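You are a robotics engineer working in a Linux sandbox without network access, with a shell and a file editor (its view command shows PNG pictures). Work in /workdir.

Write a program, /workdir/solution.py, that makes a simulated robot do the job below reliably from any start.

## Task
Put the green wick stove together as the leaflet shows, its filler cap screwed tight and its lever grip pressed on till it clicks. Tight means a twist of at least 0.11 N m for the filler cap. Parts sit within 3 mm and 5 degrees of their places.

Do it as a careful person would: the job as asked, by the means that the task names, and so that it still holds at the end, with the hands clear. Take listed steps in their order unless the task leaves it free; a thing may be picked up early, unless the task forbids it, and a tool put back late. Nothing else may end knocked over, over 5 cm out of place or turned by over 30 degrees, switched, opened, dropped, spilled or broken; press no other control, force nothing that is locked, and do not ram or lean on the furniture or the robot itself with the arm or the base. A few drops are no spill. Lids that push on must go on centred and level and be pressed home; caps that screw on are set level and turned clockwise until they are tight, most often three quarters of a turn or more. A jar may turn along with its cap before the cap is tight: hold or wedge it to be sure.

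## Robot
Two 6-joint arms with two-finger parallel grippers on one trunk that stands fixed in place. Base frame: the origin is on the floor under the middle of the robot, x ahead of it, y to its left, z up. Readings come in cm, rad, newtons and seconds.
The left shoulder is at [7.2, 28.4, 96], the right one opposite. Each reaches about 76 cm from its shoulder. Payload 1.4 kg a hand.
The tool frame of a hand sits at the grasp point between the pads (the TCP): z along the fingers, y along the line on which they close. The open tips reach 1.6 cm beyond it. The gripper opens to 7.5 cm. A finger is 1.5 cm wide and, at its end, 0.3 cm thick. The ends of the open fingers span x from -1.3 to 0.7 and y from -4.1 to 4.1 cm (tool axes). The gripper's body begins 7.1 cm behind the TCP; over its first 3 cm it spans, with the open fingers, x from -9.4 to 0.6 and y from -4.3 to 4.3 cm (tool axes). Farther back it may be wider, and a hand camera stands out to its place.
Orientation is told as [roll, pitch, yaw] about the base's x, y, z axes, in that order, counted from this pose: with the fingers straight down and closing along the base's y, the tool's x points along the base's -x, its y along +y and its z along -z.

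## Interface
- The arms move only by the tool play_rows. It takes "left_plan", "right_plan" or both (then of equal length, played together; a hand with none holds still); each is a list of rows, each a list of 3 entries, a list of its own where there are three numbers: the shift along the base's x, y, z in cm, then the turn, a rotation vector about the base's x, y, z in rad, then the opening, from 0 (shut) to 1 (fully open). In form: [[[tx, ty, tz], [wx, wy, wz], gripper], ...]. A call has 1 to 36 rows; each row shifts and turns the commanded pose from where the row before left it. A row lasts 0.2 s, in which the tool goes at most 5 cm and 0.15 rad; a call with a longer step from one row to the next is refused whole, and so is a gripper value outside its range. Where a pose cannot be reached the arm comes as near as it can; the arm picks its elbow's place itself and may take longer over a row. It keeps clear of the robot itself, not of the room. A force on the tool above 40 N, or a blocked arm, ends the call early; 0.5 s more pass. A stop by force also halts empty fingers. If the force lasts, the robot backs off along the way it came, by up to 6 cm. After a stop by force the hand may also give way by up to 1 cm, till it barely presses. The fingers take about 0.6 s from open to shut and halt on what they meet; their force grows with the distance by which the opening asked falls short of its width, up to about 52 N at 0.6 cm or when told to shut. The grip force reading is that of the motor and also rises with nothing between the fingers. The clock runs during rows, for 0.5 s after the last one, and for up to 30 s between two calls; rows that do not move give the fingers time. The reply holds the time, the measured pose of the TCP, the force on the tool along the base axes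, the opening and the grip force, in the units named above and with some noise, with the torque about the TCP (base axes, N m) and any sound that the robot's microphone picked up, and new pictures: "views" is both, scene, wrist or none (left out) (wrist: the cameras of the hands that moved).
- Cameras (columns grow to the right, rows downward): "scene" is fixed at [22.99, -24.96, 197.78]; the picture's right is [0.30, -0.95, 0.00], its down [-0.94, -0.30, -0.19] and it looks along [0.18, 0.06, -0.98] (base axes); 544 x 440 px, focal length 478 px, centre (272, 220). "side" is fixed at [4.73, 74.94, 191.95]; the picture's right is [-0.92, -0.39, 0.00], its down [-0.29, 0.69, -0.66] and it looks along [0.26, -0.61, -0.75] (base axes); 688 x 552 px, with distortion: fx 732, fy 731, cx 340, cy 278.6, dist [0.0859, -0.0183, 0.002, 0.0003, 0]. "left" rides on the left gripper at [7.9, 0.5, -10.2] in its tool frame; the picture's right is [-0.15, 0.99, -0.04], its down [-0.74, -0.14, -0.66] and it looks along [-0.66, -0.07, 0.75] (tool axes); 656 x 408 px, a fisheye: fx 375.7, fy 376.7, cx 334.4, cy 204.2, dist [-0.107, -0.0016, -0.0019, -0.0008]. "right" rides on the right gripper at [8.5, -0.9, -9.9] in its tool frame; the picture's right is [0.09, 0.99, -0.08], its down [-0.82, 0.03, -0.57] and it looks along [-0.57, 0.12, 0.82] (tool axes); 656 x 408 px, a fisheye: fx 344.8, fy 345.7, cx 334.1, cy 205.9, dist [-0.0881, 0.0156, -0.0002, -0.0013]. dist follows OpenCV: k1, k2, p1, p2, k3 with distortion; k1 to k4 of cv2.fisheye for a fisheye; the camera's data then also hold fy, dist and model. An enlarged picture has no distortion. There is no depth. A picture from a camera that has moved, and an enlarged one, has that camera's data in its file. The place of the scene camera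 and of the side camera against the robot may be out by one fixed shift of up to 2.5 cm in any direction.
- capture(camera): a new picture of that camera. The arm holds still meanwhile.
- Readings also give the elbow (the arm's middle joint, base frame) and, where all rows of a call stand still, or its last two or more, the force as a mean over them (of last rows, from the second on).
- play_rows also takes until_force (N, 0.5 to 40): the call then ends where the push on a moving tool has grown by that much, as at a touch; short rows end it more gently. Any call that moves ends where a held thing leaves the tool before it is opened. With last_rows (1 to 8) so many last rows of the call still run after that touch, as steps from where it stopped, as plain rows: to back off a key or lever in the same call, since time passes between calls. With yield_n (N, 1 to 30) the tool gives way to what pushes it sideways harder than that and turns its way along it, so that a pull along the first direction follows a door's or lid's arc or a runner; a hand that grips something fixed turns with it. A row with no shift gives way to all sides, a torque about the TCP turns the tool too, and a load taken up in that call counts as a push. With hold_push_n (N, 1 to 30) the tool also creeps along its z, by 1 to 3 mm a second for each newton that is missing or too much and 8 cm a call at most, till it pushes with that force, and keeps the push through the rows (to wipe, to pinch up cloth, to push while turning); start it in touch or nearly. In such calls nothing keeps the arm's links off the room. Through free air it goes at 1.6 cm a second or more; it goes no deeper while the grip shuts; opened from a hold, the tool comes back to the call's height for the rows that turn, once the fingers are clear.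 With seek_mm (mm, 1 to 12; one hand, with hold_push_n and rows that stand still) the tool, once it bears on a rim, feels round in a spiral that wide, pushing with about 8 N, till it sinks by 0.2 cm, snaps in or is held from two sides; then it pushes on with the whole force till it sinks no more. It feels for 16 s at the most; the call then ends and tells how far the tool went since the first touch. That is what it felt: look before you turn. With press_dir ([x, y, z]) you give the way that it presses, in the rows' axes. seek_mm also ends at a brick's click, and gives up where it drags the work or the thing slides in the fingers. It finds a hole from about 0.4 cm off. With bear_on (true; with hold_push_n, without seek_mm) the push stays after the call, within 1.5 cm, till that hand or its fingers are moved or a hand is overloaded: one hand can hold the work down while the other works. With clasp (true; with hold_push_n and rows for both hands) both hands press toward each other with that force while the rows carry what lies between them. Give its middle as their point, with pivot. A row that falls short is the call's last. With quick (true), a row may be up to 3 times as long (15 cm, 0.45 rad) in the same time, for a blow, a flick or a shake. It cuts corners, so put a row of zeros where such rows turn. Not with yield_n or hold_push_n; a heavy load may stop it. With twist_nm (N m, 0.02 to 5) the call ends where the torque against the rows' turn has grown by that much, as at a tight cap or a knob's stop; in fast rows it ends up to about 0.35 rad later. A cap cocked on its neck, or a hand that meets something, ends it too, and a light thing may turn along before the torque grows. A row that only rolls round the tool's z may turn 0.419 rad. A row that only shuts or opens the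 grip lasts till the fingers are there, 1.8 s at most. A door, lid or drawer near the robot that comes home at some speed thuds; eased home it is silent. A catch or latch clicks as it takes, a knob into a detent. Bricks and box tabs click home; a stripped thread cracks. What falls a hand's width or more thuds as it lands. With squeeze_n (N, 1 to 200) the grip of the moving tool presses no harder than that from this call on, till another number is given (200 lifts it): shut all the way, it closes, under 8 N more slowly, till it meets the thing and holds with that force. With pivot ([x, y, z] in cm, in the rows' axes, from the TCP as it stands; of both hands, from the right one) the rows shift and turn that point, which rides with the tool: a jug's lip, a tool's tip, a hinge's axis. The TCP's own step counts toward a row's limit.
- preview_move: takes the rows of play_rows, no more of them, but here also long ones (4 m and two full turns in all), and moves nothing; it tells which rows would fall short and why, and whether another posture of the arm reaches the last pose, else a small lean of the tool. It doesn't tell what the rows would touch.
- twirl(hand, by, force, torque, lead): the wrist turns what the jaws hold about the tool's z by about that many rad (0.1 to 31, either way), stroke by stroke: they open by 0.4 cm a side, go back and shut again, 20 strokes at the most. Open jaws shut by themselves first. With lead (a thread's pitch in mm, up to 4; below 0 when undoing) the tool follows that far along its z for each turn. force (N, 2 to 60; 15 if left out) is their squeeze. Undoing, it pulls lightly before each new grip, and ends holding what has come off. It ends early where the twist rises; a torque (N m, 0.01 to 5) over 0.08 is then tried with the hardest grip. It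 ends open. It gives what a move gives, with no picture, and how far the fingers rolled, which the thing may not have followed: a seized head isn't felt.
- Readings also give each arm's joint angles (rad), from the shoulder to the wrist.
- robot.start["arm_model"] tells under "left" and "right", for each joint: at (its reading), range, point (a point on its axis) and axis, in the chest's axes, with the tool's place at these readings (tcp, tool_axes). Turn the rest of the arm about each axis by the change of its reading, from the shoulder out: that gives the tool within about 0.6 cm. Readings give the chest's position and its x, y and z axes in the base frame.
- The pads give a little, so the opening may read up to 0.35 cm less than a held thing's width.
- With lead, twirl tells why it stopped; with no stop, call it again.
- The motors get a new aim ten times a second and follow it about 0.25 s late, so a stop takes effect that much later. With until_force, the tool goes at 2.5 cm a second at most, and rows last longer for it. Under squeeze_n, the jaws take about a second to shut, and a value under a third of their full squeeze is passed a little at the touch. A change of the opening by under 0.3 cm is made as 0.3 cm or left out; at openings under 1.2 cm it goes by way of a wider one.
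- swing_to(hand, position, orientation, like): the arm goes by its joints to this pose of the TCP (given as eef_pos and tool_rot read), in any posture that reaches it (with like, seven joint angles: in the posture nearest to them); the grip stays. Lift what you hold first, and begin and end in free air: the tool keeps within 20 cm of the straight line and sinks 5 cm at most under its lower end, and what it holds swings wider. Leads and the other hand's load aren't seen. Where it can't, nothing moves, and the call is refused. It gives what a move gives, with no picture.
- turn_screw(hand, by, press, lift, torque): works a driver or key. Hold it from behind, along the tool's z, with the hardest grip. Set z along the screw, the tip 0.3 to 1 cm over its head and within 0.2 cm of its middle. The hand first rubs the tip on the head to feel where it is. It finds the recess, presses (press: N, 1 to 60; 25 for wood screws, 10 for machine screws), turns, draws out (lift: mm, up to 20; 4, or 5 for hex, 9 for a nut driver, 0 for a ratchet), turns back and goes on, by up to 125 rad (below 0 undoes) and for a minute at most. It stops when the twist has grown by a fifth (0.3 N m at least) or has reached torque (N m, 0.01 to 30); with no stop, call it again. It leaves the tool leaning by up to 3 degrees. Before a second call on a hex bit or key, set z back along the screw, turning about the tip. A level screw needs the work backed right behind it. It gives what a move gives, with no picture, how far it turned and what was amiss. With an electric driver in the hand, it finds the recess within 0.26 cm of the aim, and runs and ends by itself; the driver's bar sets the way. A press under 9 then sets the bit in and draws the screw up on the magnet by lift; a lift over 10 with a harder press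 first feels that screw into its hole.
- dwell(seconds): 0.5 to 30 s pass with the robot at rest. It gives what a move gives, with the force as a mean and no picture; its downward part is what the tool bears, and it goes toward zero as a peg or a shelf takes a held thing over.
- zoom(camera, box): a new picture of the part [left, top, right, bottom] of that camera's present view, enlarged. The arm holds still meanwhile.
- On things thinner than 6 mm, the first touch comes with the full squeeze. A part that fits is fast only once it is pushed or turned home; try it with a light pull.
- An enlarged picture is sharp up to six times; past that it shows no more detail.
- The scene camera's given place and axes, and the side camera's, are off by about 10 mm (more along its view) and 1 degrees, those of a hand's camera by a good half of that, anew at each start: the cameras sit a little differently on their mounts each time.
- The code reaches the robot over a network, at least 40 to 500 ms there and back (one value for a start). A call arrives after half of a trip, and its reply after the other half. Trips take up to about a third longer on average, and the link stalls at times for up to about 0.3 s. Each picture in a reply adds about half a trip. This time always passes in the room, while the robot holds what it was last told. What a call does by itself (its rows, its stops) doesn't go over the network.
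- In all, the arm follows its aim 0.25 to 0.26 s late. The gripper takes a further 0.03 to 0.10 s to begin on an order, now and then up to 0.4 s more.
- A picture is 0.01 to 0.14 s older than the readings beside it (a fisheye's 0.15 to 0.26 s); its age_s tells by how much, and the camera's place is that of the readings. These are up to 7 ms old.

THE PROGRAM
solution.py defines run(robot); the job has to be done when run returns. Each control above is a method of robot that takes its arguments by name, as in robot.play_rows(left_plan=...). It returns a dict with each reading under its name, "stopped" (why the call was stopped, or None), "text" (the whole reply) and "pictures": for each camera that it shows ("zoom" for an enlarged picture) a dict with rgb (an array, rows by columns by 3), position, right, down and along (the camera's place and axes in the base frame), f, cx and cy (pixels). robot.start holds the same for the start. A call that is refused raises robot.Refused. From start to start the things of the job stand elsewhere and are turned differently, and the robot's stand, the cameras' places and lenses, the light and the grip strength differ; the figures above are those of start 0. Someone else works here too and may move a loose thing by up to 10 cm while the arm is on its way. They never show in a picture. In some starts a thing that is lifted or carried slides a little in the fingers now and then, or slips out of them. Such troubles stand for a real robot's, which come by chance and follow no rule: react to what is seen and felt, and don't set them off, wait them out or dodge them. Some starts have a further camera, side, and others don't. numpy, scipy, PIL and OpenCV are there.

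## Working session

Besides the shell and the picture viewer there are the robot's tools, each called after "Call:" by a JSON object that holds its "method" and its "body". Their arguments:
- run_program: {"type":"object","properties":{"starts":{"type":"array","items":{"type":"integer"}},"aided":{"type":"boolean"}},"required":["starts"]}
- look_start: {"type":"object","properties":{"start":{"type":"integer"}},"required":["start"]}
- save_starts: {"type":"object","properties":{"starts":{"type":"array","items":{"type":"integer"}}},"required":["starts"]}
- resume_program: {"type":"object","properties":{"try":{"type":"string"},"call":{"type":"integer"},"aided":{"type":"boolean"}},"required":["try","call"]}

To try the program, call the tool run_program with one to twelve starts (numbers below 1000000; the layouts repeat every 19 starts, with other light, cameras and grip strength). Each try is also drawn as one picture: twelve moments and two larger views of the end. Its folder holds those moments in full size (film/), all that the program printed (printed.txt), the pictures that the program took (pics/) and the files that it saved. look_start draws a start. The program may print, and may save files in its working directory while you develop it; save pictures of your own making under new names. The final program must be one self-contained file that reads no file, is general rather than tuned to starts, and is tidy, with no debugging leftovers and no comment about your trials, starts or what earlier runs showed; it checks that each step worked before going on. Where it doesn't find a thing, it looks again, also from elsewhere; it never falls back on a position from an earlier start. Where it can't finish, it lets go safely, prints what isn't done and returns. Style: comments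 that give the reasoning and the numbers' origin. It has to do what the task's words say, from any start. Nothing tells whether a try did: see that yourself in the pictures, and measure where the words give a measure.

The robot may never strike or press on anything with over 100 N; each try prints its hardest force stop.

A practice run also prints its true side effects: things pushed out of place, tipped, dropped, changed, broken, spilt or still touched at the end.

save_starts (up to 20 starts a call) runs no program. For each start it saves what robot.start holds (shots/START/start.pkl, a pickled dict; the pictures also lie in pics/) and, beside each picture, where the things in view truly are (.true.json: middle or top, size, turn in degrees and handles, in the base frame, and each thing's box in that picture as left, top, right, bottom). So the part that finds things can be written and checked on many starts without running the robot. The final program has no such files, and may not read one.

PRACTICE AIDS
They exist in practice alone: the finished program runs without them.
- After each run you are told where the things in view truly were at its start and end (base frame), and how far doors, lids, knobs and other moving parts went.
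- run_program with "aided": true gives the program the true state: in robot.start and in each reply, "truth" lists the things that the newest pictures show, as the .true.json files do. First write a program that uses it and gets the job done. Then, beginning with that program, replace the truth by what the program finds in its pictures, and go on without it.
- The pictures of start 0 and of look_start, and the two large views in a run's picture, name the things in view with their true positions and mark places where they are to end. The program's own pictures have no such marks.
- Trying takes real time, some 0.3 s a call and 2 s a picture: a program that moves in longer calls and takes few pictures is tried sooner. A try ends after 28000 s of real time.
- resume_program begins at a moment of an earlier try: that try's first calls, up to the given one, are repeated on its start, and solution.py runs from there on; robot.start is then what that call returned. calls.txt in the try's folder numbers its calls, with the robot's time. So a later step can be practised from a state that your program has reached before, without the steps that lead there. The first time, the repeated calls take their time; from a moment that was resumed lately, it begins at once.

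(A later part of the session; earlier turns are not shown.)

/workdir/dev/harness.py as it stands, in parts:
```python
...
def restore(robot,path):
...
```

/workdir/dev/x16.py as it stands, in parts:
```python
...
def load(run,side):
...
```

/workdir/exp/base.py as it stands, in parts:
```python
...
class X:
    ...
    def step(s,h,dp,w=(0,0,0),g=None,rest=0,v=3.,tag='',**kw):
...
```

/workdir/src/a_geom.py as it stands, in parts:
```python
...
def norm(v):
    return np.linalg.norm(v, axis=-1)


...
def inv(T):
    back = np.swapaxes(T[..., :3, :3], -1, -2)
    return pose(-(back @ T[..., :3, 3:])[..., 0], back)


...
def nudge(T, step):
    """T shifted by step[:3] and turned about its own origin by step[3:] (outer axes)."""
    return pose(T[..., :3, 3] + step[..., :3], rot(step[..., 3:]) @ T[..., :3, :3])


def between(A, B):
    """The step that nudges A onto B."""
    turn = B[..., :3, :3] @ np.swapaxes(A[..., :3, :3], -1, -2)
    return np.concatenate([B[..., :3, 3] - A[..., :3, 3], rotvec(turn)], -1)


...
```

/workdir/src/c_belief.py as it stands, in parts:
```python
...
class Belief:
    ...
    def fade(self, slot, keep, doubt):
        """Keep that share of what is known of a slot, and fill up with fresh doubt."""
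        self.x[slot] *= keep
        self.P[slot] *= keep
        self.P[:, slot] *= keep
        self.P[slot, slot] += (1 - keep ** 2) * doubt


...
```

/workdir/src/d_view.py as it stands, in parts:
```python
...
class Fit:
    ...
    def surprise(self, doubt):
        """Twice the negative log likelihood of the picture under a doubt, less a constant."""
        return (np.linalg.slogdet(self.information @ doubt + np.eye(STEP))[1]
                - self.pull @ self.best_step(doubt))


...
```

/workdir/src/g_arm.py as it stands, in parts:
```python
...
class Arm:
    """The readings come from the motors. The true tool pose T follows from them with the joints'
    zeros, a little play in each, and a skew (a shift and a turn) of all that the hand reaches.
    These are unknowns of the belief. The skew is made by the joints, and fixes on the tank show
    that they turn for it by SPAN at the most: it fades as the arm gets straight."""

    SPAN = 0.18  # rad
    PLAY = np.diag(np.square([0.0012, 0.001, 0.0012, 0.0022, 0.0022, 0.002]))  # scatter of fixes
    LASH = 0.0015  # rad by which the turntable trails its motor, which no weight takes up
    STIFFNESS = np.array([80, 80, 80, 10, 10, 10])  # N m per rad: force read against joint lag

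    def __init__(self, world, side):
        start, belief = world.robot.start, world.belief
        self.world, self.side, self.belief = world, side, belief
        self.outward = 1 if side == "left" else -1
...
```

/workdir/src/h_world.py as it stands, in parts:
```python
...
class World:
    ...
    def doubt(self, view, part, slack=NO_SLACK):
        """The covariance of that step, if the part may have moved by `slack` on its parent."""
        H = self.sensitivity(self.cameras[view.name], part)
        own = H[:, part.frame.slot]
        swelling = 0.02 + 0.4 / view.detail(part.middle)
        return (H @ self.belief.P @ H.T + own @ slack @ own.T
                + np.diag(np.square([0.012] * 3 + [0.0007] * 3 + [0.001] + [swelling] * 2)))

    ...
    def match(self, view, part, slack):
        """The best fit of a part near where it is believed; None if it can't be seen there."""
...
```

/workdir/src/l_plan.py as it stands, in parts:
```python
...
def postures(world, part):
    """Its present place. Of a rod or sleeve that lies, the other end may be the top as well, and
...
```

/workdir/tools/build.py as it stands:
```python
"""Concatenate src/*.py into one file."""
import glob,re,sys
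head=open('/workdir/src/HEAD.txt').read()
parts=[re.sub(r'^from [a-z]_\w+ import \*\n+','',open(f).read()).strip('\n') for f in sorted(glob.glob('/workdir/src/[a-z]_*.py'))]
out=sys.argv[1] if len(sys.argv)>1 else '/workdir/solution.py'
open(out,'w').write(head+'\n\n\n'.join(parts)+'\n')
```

```bash
cd /workdir; ls -t dev | head -12; cat $(ls -t dev/x*.py | head -2); ls runs | tail -8; sed -n 1,246p src/h_world.py
```

```text
x16.py
x20.py
__pycache__
postures.py
harness.py
x19.py
x18.py
x17.py
x15.py
x14.py
x13.py
x12.py
"""error model: shift taken up by the joints through a damped inverse"""
import sys,pickle
from harness import *
import n_job as M
from scipy.optimize import least_squares
class R: pass
INIT=np.array([-2.4,-.4,.6])
def load(run,side):
    w=restore(R(),f'/workdir/runs/{run}/ck_survey.pkl'); a=w.arms[side=='right']; L=a.linkage
    fx=[o for o in pickle.load(open(f'/workdir/tmp/fix_{run}.pkl','rb')) if o['side']==side]
    q=np.array([o['q'] for o in fx]); T,pts,axes=L.chain(q); W=[]
    for i,o in enumerate(fx):
        C=np.linalg.inv(o['info']+np.diag([1e-6]*6+[1/.002**2,1/.04**2,1/.04**2]))[:6,:6]
        J=np.concatenate([np.cross(axes[i],o['tank'][:3,3]-M.apply(L.foot,pts[i])),axes[i]],1).T
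        W.append(np.linalg.cholesky(np.linalg.inv(C+J@a.PLAY@J.T+np.diag([.012**2]*3+[.0007**2]*3))).T)
    return a,fx,q,np.array(W)
def dls(L,q,s,lam,wr):
    T,p,ax=L.chain(q); J=np.concatenate([np.cross(ax,T[:,None,:3,3]-p),wr*ax],-1)  # n,joint,6
    return (J@np.linalg.solve(np.swapaxes(J,1,2)@J+lam**2*np.eye(6),np.broadcast_to(s*[1,1,1,wr,wr,wr],(len(q),6))[...,None]))[...,0]
def fit(data,foot=(.75,.012),shift=(1.5,1e-6),lam=(5,1.),wr=(30,1.),at=0,verbose=0,tag='',iters=1,cap=None,total=0):
    a,fx,q,W=data; L=a.linkage
    tank0=fx[0]['tank']; moved=np.array([M.norm(o['tank'][:3,3]-tank0[:3,3])>1.5 for o in fx]); tank1=fx[-1]['tank']; rel=np.array([o['rel'] for o in fx])
    sig=np.r_[[.03]*3,[.05]*3,np.repeat(foot,3),[.5]*3,[.009]*3,[1,1,1,.0005,.0005,.03],[1,1,.001,1e-5,1e-5,.03],np.repeat(shift,3),lam[1],wr[1],1.]
    def raw(u):
        x=u*sig; qq=q+L.sag(q)+x[:6]; l,r=lam[0]*np.exp(x[36]),wr[0]*np.exp(x[37])
        goal=M.nudge(L.forward(qq),x[30:36])
        dq=dls(L,qq if at else q,x[30:36],l,r)
        if cap:
            c=cap[1]*np.exp(x[38]); dq=dq+total*x[:6]; qq=qq-total*x[:6]
            dq=np.clip(dq,-c,c) if cap[0]=='clip' else dq*np.minimum(1,c/(1e-9+np.linalg.norm(dq,cap[0],axis=1)))[:,None]
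        qq=qq+dq
        for _ in range(iters-1): qq=qq+dls(L,qq,M.between(L.forward(qq),goal),l,r)
        C=M.nudge(L.foot,x[6:12])@L.forward(qq)@M.nudge(a.camera.guess,x[12:18])
        t0=M.nudge(tank0,x[18:24]); t1=M.nudge(tank1,x[24:30]); t1[2,3]=t0[2,3]
        return M.between(np.where(moved[:,None,None],t1,t0),C@M.inv(rel))
    f=lambda u: np.r_[np.einsum('nij,nj->ni',W,raw(u)).ravel(),u]
    r=least_squares(f,least_squares(f,np.r_[np.zeros(30),INIT/sig[30:33]*(shift[0]>.1),np.zeros(6)],max_nfev=40).x,loss='soft_l1',f_scale=3,max_nfev=40); x=r.x*sig
    print(tag,'n',len(fx),'c/n %.1f'%(2*r.cost/len(fx)),'z',x[:6]*57.3,'foot',x[6:12]*[1,1,1,57,57,57],'cam',x[12:15],'s',x[30:33],'lam %.1f wr %.0f'%(lam[0]*np.exp(x[36]),wr[0]*np.exp(x[37])),'cap %.1f'%(cap[1]*np.exp(x[38])*57.3) if cap else '','tank',tank0[:3,3]+x[18:21])
    for o,e in sorted(zip(fx,raw(r.x)),key=lambda t:-M.norm(t[1][:3]))[:verbose]: print('  ',o['c'],np.round(o['q']*57.3),e[:3],e[3:]*57.3,'%.2f'%o['sup'])
    return x
if __name__=='__main__':
    d=load('049_start123','right')
    fit(d,verbose=3); fit(d,at=1); fit(d,foot=(1e-4,1e-6),verbose=3); fit(d,foot=(1e-4,1e-6),at=1);  fit(d,foot=(1e-4,1e-6),at=1,iters=2)
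import sys,pickle
from harness import *
import n_job as M
class R: pass
import x16
for st,side in (('67','left'),('56','right'),('120','right'),('38','right')):
  run='051_start'+st; out=[]; pred=[]
  for i,o in enumerate(pickle.load(open(f'/workdir/runs/{run}/postures.pkl','rb'))):
    w=restore(R(),f'/workdir/runs/{run}/ck_survey.pkl'); a=w.arms[side=='right']; a.q,a.lash=o['q'],o['lash']; w.belief.fade(a.play,0,a.PLAY); v=o['view']
    fit=w.match(v,w.tank,M.spread(.9,.02))
    if fit is None or fit.support<.62: continue
    T=M.nudge(w.tank.T,fit.step[:6]); pred.append((M.norm(M.between(a.T,w.tank.T@M.inv(T)@a.T)[:3]),np.round(a.q*57.3)))
    out.append(dict(c=i,side=side,q=a.q+[a.lash,0,0,0,0,0],rel=M.inv(T)@v.T,info=fit.information,sup=fit.support,tank=w.tank.T))
  pickle.dump(out,open(f'/workdir/tmp/fix_{run}.pkl','wb')); pred.sort(key=lambda p:-p[0]); print(st,len(out),'TCP error median %.2f'%pred[len(pred)//2][0],*[('%.2f'%e,q) for e,q in pred[:3]])
048_start123
048_start125
048_start126
049_start123
051_start120
051_start38
051_start56
051_start67
from g_arm import *

# ---------------------------------------------------------------------------
# The room as the cameras have shown it
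# ---------------------------------------------------------------------------

# The robot's own shelf and mast, measured in the scene camera's pictures.
TRUNK = Thing("trunk", Shape(box((-6.5, 16.8), (-44, 44), (79, 89), BLACK, edges=False),
                             box((-6.5, 1), (-3.5, 3.5), (89, 170), BLACK, edges=False)), np.eye(4))
NO_SLACK = np.zeros((6, 6))
NUDGED = spread([0.5, 0.5, 0.01], [0.001, 0.001, 0.05])  # what a touch may do to a standing thing


def support(fit, part):
    """The cap mirrors the dark hand, and so only 78 % of its edges can be expected to show."""
    return min(fit.support / 0.78, 1) if part.name == "cap" else fit.support


def extent(*things):
    return np.concatenate([thing.at(thing.shape.extent) for thing in things])


class Part(Thing):
    """A thing whose pose is a frame of the belief."""

    def __init__(self, world, name, parent, T, doubt):
        self.world, self.name, self.shape = world, name, SHAPES[name]
        self.frame = Frame(world.belief, parent, inv(parent.T) @ T, doubt)
        self.known = False  # whether it has ever been found
        self.examined = []  # poses at which the present search has had a close look for it
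        self.like_post = 0.0  # for a rod: by how much a post suits its picture better than a wick
        self.searches = 0  # that were in vain
        self.home = None  # for a rack or the tank: where it stood before a hand first moved it
        self.seat = None  # its place on the tank, once it is well in it

    @property
    def T(self):
        return self.frame.T

    @property
    def scale(self):
        return 1.0 if self.name == "leaflet" else self.world.scale


class World:
    def __init__(self, robot):
        self.robot, self.belief, self.random = robot, Belief(), np.random.default_rng(0)
        self.parts, self.missing, self.tank, self.sounds = [], [], None, []
        self.mishaps = 0  # since the last part went into its place
        self.top = None  # the edges of the area in which there surely is table
        # Only where the search begins: a table of the usual height, parts of about their size.
        self.table = Frame(self.belief, None, pose([0, 0, 74]), spread([0, 0, 1.2], 0))
        self.size = self.belief.take(spread([0.04, 0, 0], 0)).start
        self.arms = [Arm(self, "left"), Arm(self, "right")]
        self.cameras = {arm.side: arm.camera for arm in self.arms}
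        for name in sorted({"scene", "side"} & set(robot.start["pictures"])):
            given = camera_pose(robot.start["pictures"][name])
            self.cameras[name] = Frame(self.belief, None, given, spread(1.8, 0.018))

    @property
    def scale(self):
        return 0.96 + self.belief.x[self.size]

    @property
    def fixed(self):
        return list(self.cameras)[2:]

    @property
    def level(self):
        return self.table.T[2, 3]

    def call(self, control, **arguments):
        try:
            reply = getattr(self.robot, control)(**arguments)
        except self.robot.Refused as refusal:
            raise Trouble(str(refusal)) from refusal
        self.sounds += [line for line in reply["text"].splitlines() if "heard" in line]
        for arm in self.arms if control != "zoom" else ():
            arm.read(reply)
        return reply

    def other(self, arm):
        return self.arms[arm is self.arms[0]]

    def named(self, *names):
        return [part for part in self.parts if part.name in names]

    def on(self, frame):
        return [part for part in self.parts if part.frame.parent is frame]

    def owner(self, frame):
        return next((part for part in self.parts if part.frame is frame), None)

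    def mislay(self, part):
        part.frame.put(self.table, part.T, NO_SLACK)
        self.parts.remove(part)
        self.missing.append(part)

    def lose(self, part):
        """Note that a part isn't where it was believed to be, and break off the step."""
        self.mislay(part)
        raise Trouble(f"the {part.name} isn't where it was")

    def add(self, name, parent, T, doubt):
        self.parts.append(Part(self, name, parent, T, doubt))
        return self.parts[-1]

    def things(self, *without):
        return [TRUNK] + [part.placed(part.T) for part in self.parts if part not in without]

    def scenery(self, *without):
        """All that can hide something from a camera."""
        things = self.things(*without)
        for arm in self.arms:
            things.append(Balls(*arm.balls(arm.q, hand_balls(0)[:4])))
            things.append(Thing("hand", hand_shape(round(arm.gap, 1)), arm.T))
            if arm.held and arm.held.radius > 4:  # between the pads it lies in deep shadow
                things.append(Balls(apply(arm.T, [(0, 0, 0.4)]), np.array([1.7])))
        return things

    def zoom(self, name, window):
        picture = self.call("zoom", camera=name, box=[float(edge) for edge in window])
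        return View(name, picture["pictures"]["zoom"], self.cameras[name].T)

    def close_up(self, name, points, margin=0.02):
        """An enlarged view of these points with `margin` rad to spare; None if out of sight."""
        lens = self.robot.start["pictures"][name]
        size = np.array(lens["rgb"].shape[1::-1])
        local = apply(inv(self.cameras[name].T), points)
        off_axis = np.minimum(np.arctan2(norm(local[:, :2]), local[:, 2]), 1.3)
        if lens.get("model") == "fisheye":
            off_axis *= 1 + lens["dist"][0] * off_axis ** 2
        else:
            off_axis = np.tan(off_axis)
        pixels = lens["f"] * off_axis[:, None] * unit(local[:, :2]) + [lens["cx"], lens["cy"]]
        low, high = np.maximum(pixels.min(0), 0), np.minimum(pixels.max(0), size)
        if np.any(high < low + 2):
            return None
        # No finer than the sixfold that is sharp, nor than the shapes are true (14 cm a picture).
        half = max(np.max(high - low) / 2 + margin * lens["f"], size.min() / 12,
                   7 * lens["f"] / np.median(norm(local)))
        middle = (low + high) / 2
        return self.zoom(name, [*np.maximum(middle - half, 0), *np.minimum(middle + half, size)])

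    def sensitivity(self, camera, part):
        """How the step of a part as a camera sees it depends on the belief."""
        J = part.frame.twists() - camera.twists()
        H = np.concatenate([J[:3] + np.cross(J[3:].T, part.T[:3, 3]).T, J[3:], 0 * J[:3]])
        H[6, self.size] = part.name != "leaflet"
        return H

    def doubt(self, view, part, slack=NO_SLACK):
        """The covariance of that step, if the part may have moved by `slack` on its parent."""
        H = self.sensitivity(self.cameras[view.name], part)
        own = H[:, part.frame.slot]
        swelling = 0.02 + 0.4 / view.detail(part.middle)
        return (H @ self.belief.P @ H.T + own @ slack @ own.T
                + np.diag(np.square([0.012] * 3 + [0.0007] * 3 + [0.001] + [swelling] * 2)))

    def absorb(self, view, part, fit):
        """The iterated Kalman update from one fit."""
        belief, camera = self.belief, self.cameras[view.name]
        x, T, scale = belief.x.copy(), part.T, part.scale
        for _ in range(3):
            back = view.T @ inv(camera.T)
            axes = np.eye(STEP)
            axes[:3, :3] = axes[3:6, 3:6] = back[:3, :3]
            H, doubt = axes @ self.sensitivity(camera, part), axes @ self.doubt(view, part) @ axes.T
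            base = np.r_[between(T, back @ part.T), part.scale - scale, 0, 0] - H @ (belief.x - x)
            gain = belief.P @ H.T @ np.linalg.inv(fit.information @ doubt + np.eye(STEP))
            belief.x = x + gain @ (fit.pull - fit.information @ base)
        belief.P -= gain @ (fit.information @ H @ belief.P)
        belief.P = (belief.P + belief.P.T) / 2
        view.T = camera.T

    def match(self, view, part, slack):
        """The best fit of a part near where it is believed; None if it can't be seen there."""
        view.T = self.cameras[view.name].T
        thing, others = part.placed(part.T), self.scenery(part)
        outline, doubt = Outline(view, thing, others, most=150), self.doubt(view, part, slack)
        if len(outline) < 15 or outline.share < 0.12:
            return None
        fit = Fit(view, thing, others, doubt, np.zeros(STEP), (6, 4, 3, 2, 2))
        for step in rough_steps(view, thing, others, doubt) if fit.support < 0.85 else ():
            found = Fit(view, thing, others, doubt, step, (9, 6, 4, 3, 2, 2))
            if found.support > fit.support + 0.04 and found.count > fit.count / 2:
                fit = found
            if fit.support > 0.8:
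                break
        fit.support = support(fit, part)
        slides = part.name in RODS and part.frame.parent in self.arms
        return lengthwise(view, thing, others, doubt, fit) if slides else fit

    def sight(self, view, part, slack=NO_SLACK, need=0.55):
        """Learn from a view of a part, which may have moved by `slack`. True if the picture
        bears it out, False if it doesn't, None if the part is hidden from this camera."""
        fit = view and self.match(view, part, slack)
        if fit is None:
            return None
        if fit.support < need:
            return False
        if fit.surprise(self.doubt(view, part, slack)) + 4 < fit.surprise(self.doubt(view, part)):
            if fit.support < 0.65 or (fit.outline.share < 0.25 and fit.count < 150):
                return None  # too poor a glimpse to prove a move
            part.frame.loosen(slack)
        self.absorb(view, part, fit)
        return True

    def locate(self, views, part, slack):
        """Whether the views bear a part out; None if none shows its place. One view alone may be
        fooled. So if they disagree or show a move, each gets its turn to lead, once the part is
        kept to its place, and the outcome counts that suits them all best."""
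        belief, outcomes = self.belief, []
        x, P, guess = belief.x, belief.P, part.frame.guess
        for lead, leeway in [*((lead, slack) for lead in range(len(views))), (0, NO_SLACK)]:
            belief.x, belief.P, part.frame.guess, votes = x.copy(), P.copy(), guess, []
            for view in views[lead:] + views[:lead]:
                verdict = self.sight(view, part, leeway / 9 ** sum(votes))
                votes += [] if verdict is None else [verdict]
            if not outcomes and all(votes) and part.frame.guess is guess:
                return bool(votes) or None
            margins = np.array([self.margin(view, part) for view in views])
            outcomes.append((margins, belief.x, belief.P, part.frame.guess))
        margins, belief.x, belief.P, part.frame.guess = max(outcomes, key=lambda it: it[0].sum())
        return bool(np.maximum(margins, -0.2).sum() >= 0)  # a clear view outweighs a blind one

    def margin(self, view, part, full=0.12):
        """The share of a part's edges that a view shows just where they are believed to be, less
        the share that may come about by chance. It counts in full if so much of it is in sight."""
        view.T = self.cameras[view.name].T
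        fit = Fit(view, part.placed(part.T), self.scenery(part), self.doubt(view, part),
                  np.zeros(STEP), (3, 2))
        if fit.count < 15 or fit.outline.share < 0.12:
            return 0.0
        return (support(fit, part) - 0.6) * min(fit.outline.share / full, 1) ** 2

    def close_ups(self, points, cameras=None):
        """Views of these points, from the nearest camera first."""
        names = sorted(cameras or self.cameras,
                       key=lambda name: norm(self.cameras[name].T[:3, 3] - points.mean(0)))
        return list(filter(None, (self.close_up(name, points) for name in names)))

    def look(self, slacks, points=None, cameras=None):
        """Locate parts, each of which may have moved by its slack."""
        views = self.close_ups(extent(*slacks) if points is None else points, cameras)
        return [self.locate(views, part, slack) for part, slack in slacks.items()]
```

```bash
cd /workdir; sed -i 's/    SPAN = 0.18  # rad/    SPAN = 0.19  # rad/' src/g_arm.py; cat > dev/x21.py <<'E'
"""is the error at each posture within the filter's own doubt? and does it learn sequentially?"""
import sys,pickle
from harness import *
import n_job as M
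class R: pass
for st,side in (('38','right'),('67','left'),('56','right'),('120','right')):
  run='051_start'+st; pred=[]
  for i,o in enumerate(pickle.load(open(f'/workdir/runs/{run}/postures.pkl','rb'))):
    w=restore(R(),f'/workdir/runs/{run}/ck_survey.pkl'); a=w.arms[side=='right']; a.q,a.lash=o['q'],o['lash']; w.belief.fade(a.play,0,a.PLAY); v=o['view']
    fit=w.match(v,w.tank,M.NO_SLACK)
    if fit is None: continue
    T=M.nudge(w.tank.T,fit.step[:6]); pred.append((fit.surprise(w.doubt(v,w.tank)),fit.support,M.norm(M.between(a.T,w.tank.T@M.inv(T)@a.T)[:3]),np.round(a.q*57.3)))
  pred.sort(key=lambda p:-p[0]); print(st,'median surprise %.1f'%pred[len(pred)//2][0],'min sup %.2f'%min(p[1] for p in pred))
  for p in pred[:5]: print('   %.1f sup %.2f err %.2f'%p[:3],p[3])
E
cd dev; timeout 500 python x21.py
```

```text
38 median surprise -151.5 min sup 0.84
   4.8 sup 0.95 err 0.04 [ -3.  -1. 106.  73. -46. 107.]
   4.3 sup 0.89 err 0.04 [ 47.   2.  98.  30.  20. 102.]
   -5.9 sup 0.89 err 0.06 [  7.  -9. 130.  17. -27.  88.]
   -8.7 sup 0.95 err 0.03 [ 30. -10. 102.  81.  18. -78.]
   -13.3 sup 0.92 err 0.02 [  2.  18.  61.  75. -25.  62.]
67 median surprise -119.4 min sup 0.77
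   14.1 sup 0.92 err 0.04 [-32.  13. 122. -18.  39.  79.]
   11.6 sup 0.86 err 0.09 [ 1. 54. 70. 39. 78. 98.]
   10.3 sup 0.90 err 0.06 [-67.  47.  30.  77. -44. 111.]
   6.5 sup 0.88 err 0.03 [ -60.   -5.  122.   21.  -20. -104.]
   1.8 sup 0.87 err 0.05 [-36.  26.  97.  12.   8.  64.]
56 median surprise -85.3 min sup 0.83
   10.8 sup 0.93 err 0.04 [  61.   52.   62.   63.   66. -108.]
   9.2 sup 0.94 err 0.04 [ 56.  16. 114.  41.  52. -94.]
   8.6 sup 0.93 err 0.02 [-28. -11. 120.  79. -58. 108.]
   -9.0 sup 0.91 err 0.07 [-40.  29. 113.  82. -80. -34.]
   -13.7 sup 0.94 err 0.03 [ -1. -16. 131.  18. -15.  96.]
120 median surprise -121.6 min sup 0.78
   -5.8 sup 0.93 err 0.03 [26. 34. 33. 65.  2. 95.]
   -17.3 sup 0.87 err 0.03 [ -9.  49.  62.  78. -60. -67.]
   -25.6 sup 0.82 err 0.02 [-21.  36. 106.  72. -82. -64.]
   -27.3 sup 0.94 err 0.04 [ 39.  -3. 103.  18.  16.  95.]
   -27.5 sup 0.91 err 0.07 [  -2.   37.   84.   -1.  -46. -109.]
```

Call:
{"method": "save_starts", "body": {"starts": [0]}}

```text
shots/0: start.pkl, pics/000_scene.true.json, pics/000_right.true.json, pics/000_left.true.json, pics/000_side.true.json
```

```bash
cd /workdir; grep -n "SPAN =" src/g_arm.py; (cd dev; timeout 500 python mock.py ../runs/034_start86 2>&1 | tail -5); python tools/build.py; cp solution.py old/built/sol_052.py; rm -rf old/src_ctx12; cp -r src old/src_ctx12; python -m pyflakes solution.py 2>&1 | head; awk 'length>100' solution.py | head; wc -l solution.py; head -30 solution.py; python -c "import solution; print(solution.run)"
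```

```text
52:    SPAN = 0.19  # rad
The grip has clicked at 3 N.
The cap is tight at 0.40 N m.
86 46s 2262rows gri:l>/0.52
python3.13: No module named pyflakes
2767 solution.py
"""Puts the wick stove together.

Every part has a measured shape, whose edges are fitted to enlarged pictures. One Kalman filter
takes in all fits and so knows the parts' poses as well as the errors of the cameras and arms.
For each step a grasp is chosen that serves both where the part is and where it belongs, if need
be by way of a stop on the table. One arm carries, the other watches from the side, and the part
is looked at before it is taken, before it goes in, before it is let go and after.
"""
import contextlib
import functools
import itertools

import cv2
import numpy as np
from scipy.sparse.csgraph import dijkstra
from scipy.spatial import ConvexHull
from scipy.spatial.distance import cdist
from scipy.spatial.transform import Rotation

# ---------------------------------------------------------------------------
# Poses: 4 x 4 matrices, lengths in cm
# ---------------------------------------------------------------------------

UP = np.array([0.0, 0.0, 1.0])
DEG = np.pi / 180


def unit(v):
    v = np.asarray(v, float)
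    return v / (np.linalg.norm(v, axis=-1, keepdims=True) + 1e-12)
<function run at 0x7f23b1a36980>
```

Call:
{"method": "run_program", "body": {"starts": [142,133,132,143]}}

```text
start 142: the program ran to its end; ended at 4220 s after 1838 calls; force stops 0; side effects: none; picture: runs/054_start142/film.png
truly, at the start (base frame, cm): stove tank middle [59.7, -7.6, 78.0], turned -97.0 degrees; stove wick middle [47.2, -50.5, 79.0], turned -51.0 degrees; stove wick middle [49.1, -46.7, 79.0], turned -79.0 degrees; stove wick middle [36.6, 19.5, 79.0], turned 43.0 degrees; stove wick middle [37.1, 9.4, 79.0], turned 26.0 degrees; stove wick middle [40.4, 19.7, 79.0], turned -15.0 degrees; stove wick middle [40.5, 16.3, 79.0], turned -139.0 degrees; stove wick middle [40.7, 13.0, 79.0], turned -166.0 degrees; stove wick middle [40.9, 9.6, 79.0], turned -7.0 degrees; narrow burner sleeve middle [55.6, 38.3, 77.0], turned -146.0 degrees; wide burner sleeve middle [44.5, -32.3, 77.5], turned 159.0 degrees; heat shield middle [70.5, -27.6, 77.9], turned -2.0 degrees; flame spreader middle [55.3, -33.9, 74.6], turned -85.0 degrees; stove post middle [50.9, -42.9, 80.6], turned 97.0 degrees; stove post middle [37.0, 12.8, 80.6], turned 128.0 degrees; stove post middle [36.8, 16.2, 80.6], turned 173.0 degrees
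truly, at the end (base frame, cm): stove tank middle [56.2, -7.3, 78.0], turned -99.0 degrees; stove wick middle [59.4, -7.9, 79.5], turned 2.0 degrees; stove wick middle [59.0, -10.6, 79.5], turned -87.0 degrees; stove wick middle [52.9, -6.9, 79.5], turned 70.0 degrees; stove wick middle [57.8, -5.7, 79.5], turned -44.0 degrees; stove wick middle [54.1, -11.7, 79.5], turned -19.0 degrees; stove wick middle [52.5, -9.6, 79.5], turned -104.0 degrees; stove wick middle [55.2, -5.3, 79.5], turned 134.0 degrees; stove wick middle [56.8, -12.3, 79.5], turned -64.0 degrees; narrow burner sleeve middle [55.9, -8.7, 85.9], turned 128.0 degrees; wide burner sleeve middle [56.1, -8.7, 86.4], turned -165.0 degrees; heat shield middle [56.1, -8.8, 86.8], turned -6.0 degrees; flame spreader middle [55.9, -8.7, 90.2], turned 12.0 degrees; stove post middle [50.4, -15.7, 85.2], turned 141.0 degrees; stove post middle [52.8, -0.5, 85.2], turned 131.0 degrees; stove post middle [64.7, -10.1, 85.2], turned -139.0 degrees
The grip has clicked at 15 N.
The cap is tight at 0.59 N m.
wick: the narrow sleeve isn't where it was
The stove is put together, with no part off by over 48% of the limits.

start 133: the program ran to its end; ended at 4585 s after 1779 calls; force stops 0; side effects: none; picture: runs/054_start133/film.png
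truly, at the start (base frame, cm): stove tank middle [50.5, -11.5, 79.2], turned -81.0 degrees; stove wick middle [28.0, 4.2, 80.1], turned 105.0 degrees; stove wick middle [40.4, -59.6, 80.1], turned 179.0 degrees; stove wick middle [39.7, -56.3, 80.1], turned 44.0 degrees; stove wick middle [39.0, -53.0, 80.1], turned -53.0 degrees; stove wick middle [37.4, -63.7, 80.1], turned 39.0 degrees; stove wick middle [27.9, 8.4, 80.1], turned -17.0 degrees; stove wick middle [36.0, -57.1, 80.1], turned 74.0 degrees; stove wick middle [28.1, 0.0, 80.1], turned -172.0 degrees; narrow burner sleeve middle [44.0, 29.2, 78.2], turned 163.0 degrees; wide burner sleeve middle [59.2, -40.3, 78.6], turned -24.0 degrees; heat shield middle [30.2, -42.5, 79.1], turned 149.0 degrees; flame spreader middle [30.3, 15.9, 75.8], turned 24.0 degrees; stove post middle [35.4, -53.8, 81.8], turned -132.0 degrees; stove post middle [36.7, -60.4, 81.8], turned -91.0 degrees; stove post middle [41.1, -63.0, 81.8], turned -69.0 degrees
truly, at the end (base frame, cm): stove tank middle [50.5, -11.5, 79.2], turned -81.0 degrees; stove wick middle [53.8, -11.1, 80.7], turned 19.0 degrees; stove wick middle [47.6, -14.9, 80.7], turned 6.0 degrees; stove wick middle [54.2, -13.8, 80.7], turned 106.0 degrees; stove wick middle [49.9, -16.5, 80.7], turned 91.0 degrees; stove wick middle [48.8, -9.9, 80.7], turned 99.0 degrees; stove wick middle [52.6, -16.1, 80.7], turned -45.0 degrees; stove wick middle [47.3, -12.2, 80.7], turned 136.0 degrees; stove wick middle [51.5, -9.5, 80.7], turned 152.0 degrees; narrow burner sleeve middle [50.7, -13.0, 87.1], turned 143.0 degrees; wide burner sleeve middle [50.8, -12.9, 87.6], turned -26.0 degrees; heat shield middle [50.7, -13.0, 88.0], turned 94.0 degrees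; flame spreader middle [50.7, -13.0, 91.5], turned -11.0 degrees; stove post middle [59.5, -11.5, 86.4], turned -137.0 degrees; stove post middle [47.5, -21.3, 86.4], turned -25.0 degrees; stove post middle [45.1, -6.1, 86.4], turned -10.0 degrees
The grip has clicked at 15 N.
The cap is tight at 0.41 N m.
wick: stopped in row 26 (right hand): the held thing left the tool; the commanded pose is now the measured one
The stove is put together, with no part off by over 43% of the limits.

start 132: the program ran to its end; ended at 4034 s after 1703 calls; force stops 0; side effects: none; picture: runs/054_start132/film.png
truly, at the start (base frame, cm): stove tank middle [45.8, -23.9, 79.9], turned -91.0 degrees; stove wick middle [26.7, -5.8, 80.9], turned 73.0 degrees; stove wick middle [26.4, -9.3, 80.9], turned 115.0 degrees; stove wick middle [30.6, -6.2, 80.9], turned -145.0 degrees; stove wick middle [26.0, -12.8, 80.9], turned -36.0 degrees; stove wick middle [30.7, -66.3, 80.9], turned 133.0 degrees; stove wick middle [30.2, -9.7, 80.9], turned -55.0 degrees; stove wick middle [29.9, -13.2, 80.9], turned -139.0 degrees; stove wick middle [29.8, -70.6, 80.9], turned 25.0 degrees; narrow burner sleeve middle [36.0, 27.4, 78.9], turned 165.0 degrees; wide burner sleeve middle [31.2, -51.0, 79.3], turned 120.0 degrees; heat shield middle [63.6, -44.4, 79.8], turned 157.0 degrees; flame spreader middle [23.5, 19.3, 76.4], turned -65.0 degrees; stove post middle [31.6, -62.0, 82.6], turned 14.0 degrees; stove post middle [25.6, -16.3, 82.6], turned -19.0 degrees; stove post middle [29.5, -16.7, 82.6], turned -41.0 degrees
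truly, at the end (base frame, cm): stove tank middle [45.7, -23.9, 79.9], turned -91.0 degrees; stove wick middle [49.2, -27.0, 81.5], turned 26.0 degrees; stove wick middle [49.1, -24.1, 81.5], turned 46.0 degrees; stove wick middle [47.0, -28.9, 81.5], turned 169.0 degrees; stove wick middle [42.3, -26.9, 81.5], turned -110.0 degrees; stove wick middle [44.4, -22.0, 81.5], turned 169.0 degrees; stove wick middle [47.2, -22.1, 81.5], turned -147.0 degrees; stove wick middle [42.3, -24.1, 81.5], turned -108.0 degrees; stove wick middle [44.2, -28.9, 81.5], turned 94.0 degrees; narrow burner sleeve middle [45.8, -25.5, 88.1], turned 111.0 degrees; wide burner sleeve middle [45.9, -25.4, 88.6], turned 135.0 degrees; heat shield middle [45.8, -25.4, 89.1], turned -176.0 degrees; flame spreader middle [45.8, -25.5, 92.7], turned 165.0 degrees; stove post middle [41.0, -33.5, 87.4], turned 36.0 degrees; stove post middle [55.0, -25.6, 87.4], turned -96.0 degrees; stove post middle [41.2, -17.4, 87.4], turned -12.0 degrees
The grip has clicked at 9 N.
The cap is tight at 0.36 N m.
spreader: the spreader isn't where it was
post: it can't be seen whether the post comes out of its rack
stand: stopped in row 5 (right hand): the held thing left the tool; the commanded pose is now the measured one
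The stove is put together, with no part off by over 51% of the limits.

start 143: the program ran to its end; ended at 1821 s after 1391 calls; force stops 0; side effects: none; picture: runs/054_start143/film.png
truly, at the start (base frame, cm): stove tank middle [41.8, -10.6, 78.8], turned -100.0 degrees; stove wick middle [29.9, -57.7, 79.8], turned -34.0 degrees; stove wick middle [29.5, -54.2, 79.8], turned 142.0 degrees; stove wick middle [29.2, -50.6, 79.8], turned 6.0 degrees; stove wick middle [28.9, -47.1, 79.8], turned -9.0 degrees; stove wick middle [26.0, -58.1, 79.8], turned -20.0 degrees; stove wick middle [25.6, -54.5, 79.8], turned -171.0 degrees; stove wick middle [25.3, -51.0, 79.8], turned 47.0 degrees; stove wick middle [24.9, -47.5, 79.8], turned 84.0 degrees; narrow burner sleeve middle [42.5, 30.9, 77.7], turned -77.0 degrees; wide burner sleeve middle [35.3, -33.3, 78.2], turned 26.0 degrees; heat shield middle [61.1, -33.1, 78.7], turned -168.0 degrees; flame spreader middle [23.4, -29.5, 75.2], turned 111.0 degrees; stove post middle [28.4, 6.6, 81.5], turned 107.0 degrees; stove post middle [27.6, 10.9, 81.5], turned -143.0 degrees; stove post middle [26.8, 15.3, 81.5], turned 144.0 degrees
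truly, at the end (base frame, cm): stove tank middle [41.7, -10.6, 78.8], turned -100.0 degrees; stove wick middle [38.2, -10.1, 80.4], turned 29.0 degrees; stove wick middle [43.4, -9.0, 80.4], turned 177.0 degrees; stove wick middle [39.4, -15.2, 80.4], turned 72.0 degrees; stove wick middle [40.6, -8.5, 80.4], turned 70.0 degrees; stove wick middle [45.1, -11.3, 80.4], turned 84.0 degrees; stove wick middle [42.2, -15.7, 80.4], turned -121.0 degrees; stove wick middle [44.5, -14.1, 80.4], turned 140.0 degrees; stove wick middle [37.8, -12.8, 80.4], turned 166.0 degrees; narrow burner sleeve middle [41.5, -12.0, 87.1], turned -54.0 degrees; wide burner sleeve middle [41.4, -12.1, 87.6], turned 28.0 degrees; heat shield middle [41.5, -12.1, 88.1], turned -86.0 degrees; flame spreader middle [41.4, -12.0, 91.7], turned -35.0 degrees; stove post middle [35.4, -19.3, 86.3], turned 104.0 degrees; stove post middle [38.3, -3.3, 86.3], turned -154.0 degrees; stove post middle [50.6, -13.8, 86.3], turned 43.0 degrees
The grip has clicked at 15 N.
The cap is tight at 0.69 N m.
The stove is put together, with no part off by over 62% of the limits.
```

```bash
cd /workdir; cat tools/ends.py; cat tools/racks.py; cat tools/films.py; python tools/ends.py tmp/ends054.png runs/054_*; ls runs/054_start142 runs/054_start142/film
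```

```text
"""last four close-ups of each run: tools/ends.py out runs..."""
import sys,glob,cv2,numpy as np,re
rows=[]
for d in sys.argv[2:]:
    fs=sorted(glob.glob(d+'/pics/*zoom.png'),key=lambda f:int(re.findall(r'(\d+)_zoom',f)[0]))[-4:]
    r=[]
    for f in fs:
        i=cv2.imread(f); s=320/max(i.shape[:2]); i=cv2.resize(i,None,fx=s,fy=s,interpolation=cv2.INTER_AREA)
        o=np.zeros((320,320,3),np.uint8); o[:i.shape[0],:i.shape[1]]=i[:320,:320]; r.append(o)
    r=np.hstack(r); cv2.putText(r,d.split('start')[-1],(3,16),0,0.6,(255,0,255),2); rows.append(r)
cv2.imwrite(sys.argv[1],np.vstack(rows))
"""early and last film frame side by side, cropped round what changed"""
import sys,glob,cv2,numpy as np
T=[]
for d in sys.argv[2:]:
    fs=sorted(glob.glob(d+'/film/*.png'))
    r=[]
    for f in (fs[1],fs[-1]):
        i=cv2.imread(f)[20:380,110:530]; r.append(cv2.resize(i,(350,300),interpolation=cv2.INTER_AREA))
    r=np.hstack(r); cv2.putText(r,d.split('start')[-1],(3,16),0,0.6,(255,0,255),2); T.append(r)
if len(T)%2: T.append(0*T[0])
cv2.imwrite(sys.argv[1],np.vstack([np.hstack(T[k:k+2]) for k in range(0,len(T),2)]))
"""second and last moment of film.png, enlarged"""
import sys,cv2,numpy as np
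T=[]
for d in sys.argv[2:]:
    i=cv2.imread(d+'/film.png'); r=[cv2.resize(i[y:y+200,x+36:x+284],None,fx=1.45,fy=1.45,interpolation=cv2.INTER_CUBIC) for x,y in((320,0),(960,400))]
    r=np.hstack(r); cv2.putText(r,d.split('start')[-1],(3,16),0,0.6,(255,0,255),2); T.append(r)
if len(T)%2: T.append(0*T[0])
cv2.imwrite(sys.argv[1],np.vstack([np.hstack(T[k:k+2]) for k in range(0,len(T),2)]))
runs/054_start142:
calls.txt
film
film.png
pics
printed.txt
solution.py

runs/054_start142/film:
00_0s.png
01_86s.png
02_194s.png
03_337s.png
04_664s.png
05_1008s.png
06_1378s.png
07_1695s.png
08_2395s.png
09_2990s.png
10_3923s.png
11_4220s.png
```

View /workdir/tmp/ends054.png

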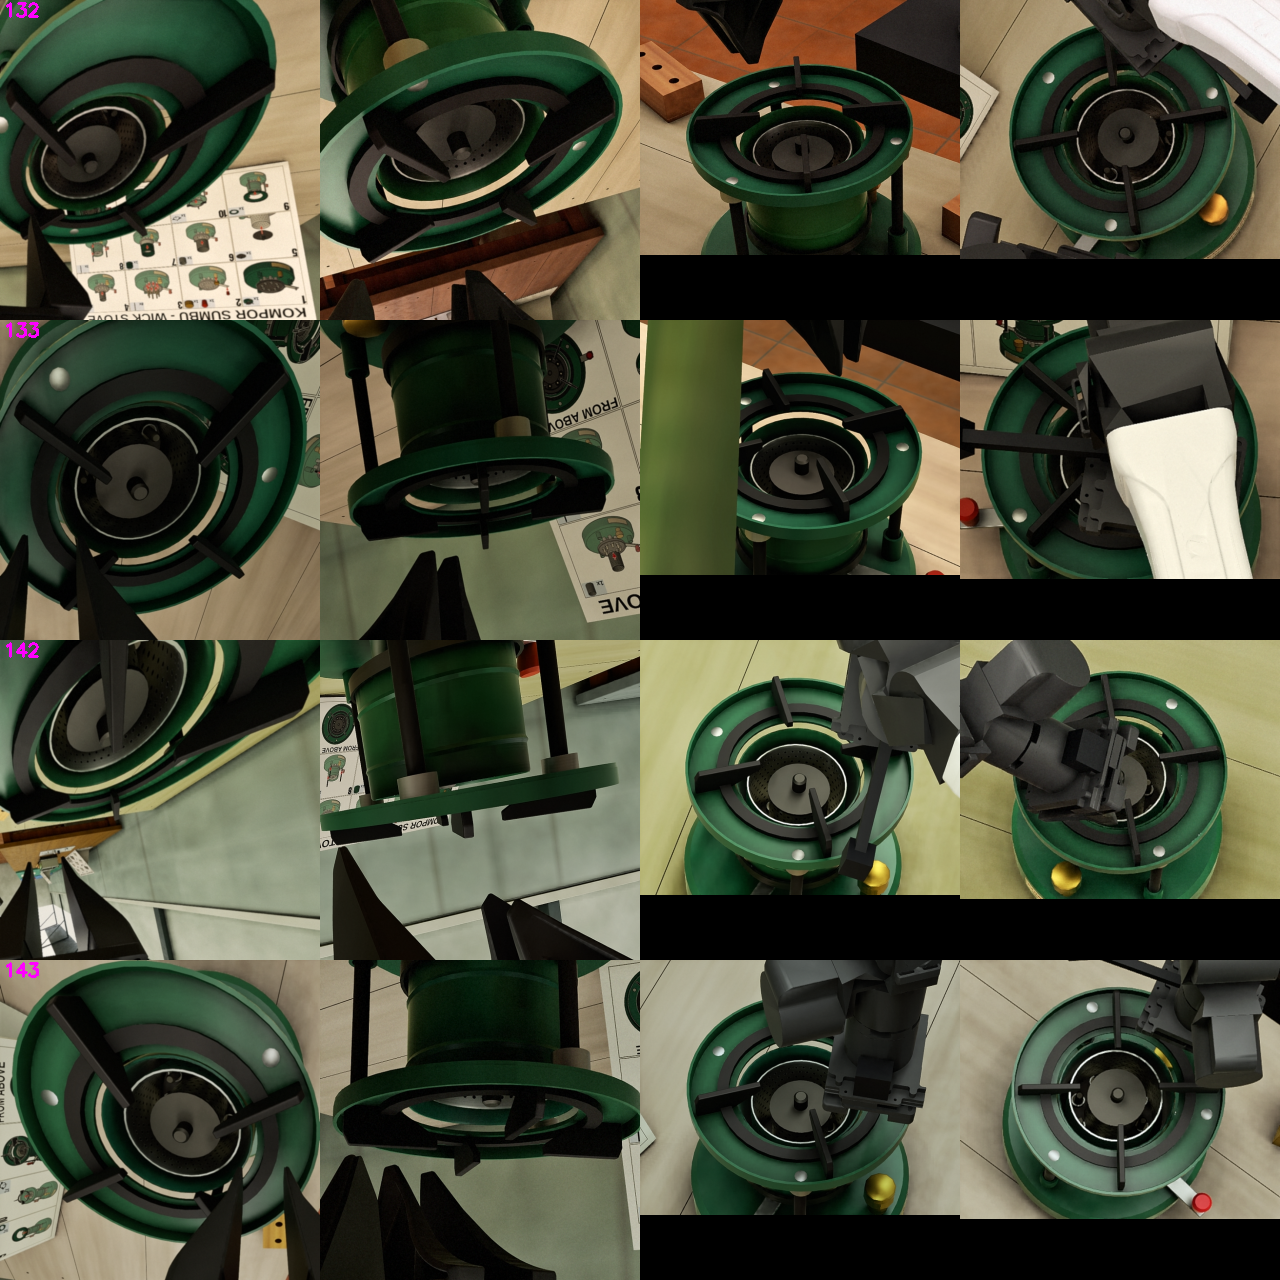

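```bash
cd /workdir; python tools/racks.py tmp/racks054.png runs/054_*; ls -la --time-style=full-iso runs/054_start*/calls.txt runs/054_start*/solution.py; nproc; uptime
```

```text
-rw-r--r-- 1 agent agent  34637 1970-01-01 00:00:00.000000000 +0000 runs/054_start132/calls.txt
-rw-r--r-- 1 agent agent 134226 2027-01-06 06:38:55.770999832 +0000 runs/054_start132/solution.py
-rw-r--r-- 1 agent agent  35891 1970-01-01 00:00:00.000000000 +0000 runs/054_start133/calls.txt
-rw-r--r-- 1 agent agent 134226 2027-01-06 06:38:54.204535722 +0000 runs/054_start133/solution.py
-rw-r--r-- 1 agent agent  37687 1970-01-01 00:00:00.000000000 +0000 runs/054_start142/calls.txt
-rw-r--r-- 1 agent agent 134226 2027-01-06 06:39:13.973447622 +0000 runs/054_start142/solution.py
-rw-r--r-- 1 agent agent  28067 1970-01-01 00:00:00.000000000 +0000 runs/054_start143/calls.txt
-rw-r--r-- 1 agent agent 134226 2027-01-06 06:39:12.390259249 +0000 runs/054_start143/solution.py
2
 08:59:59 up 12:50,  0 users,  load average: 0.00, 0.04, 0.07
```

Call:
{"method": "save_starts", "body": {"starts": [0]}}

```text
shots/0: start.pkl, pics/000_scene.true.json, pics/000_right.true.json, pics/000_left.true.json, pics/000_side.true.json
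```

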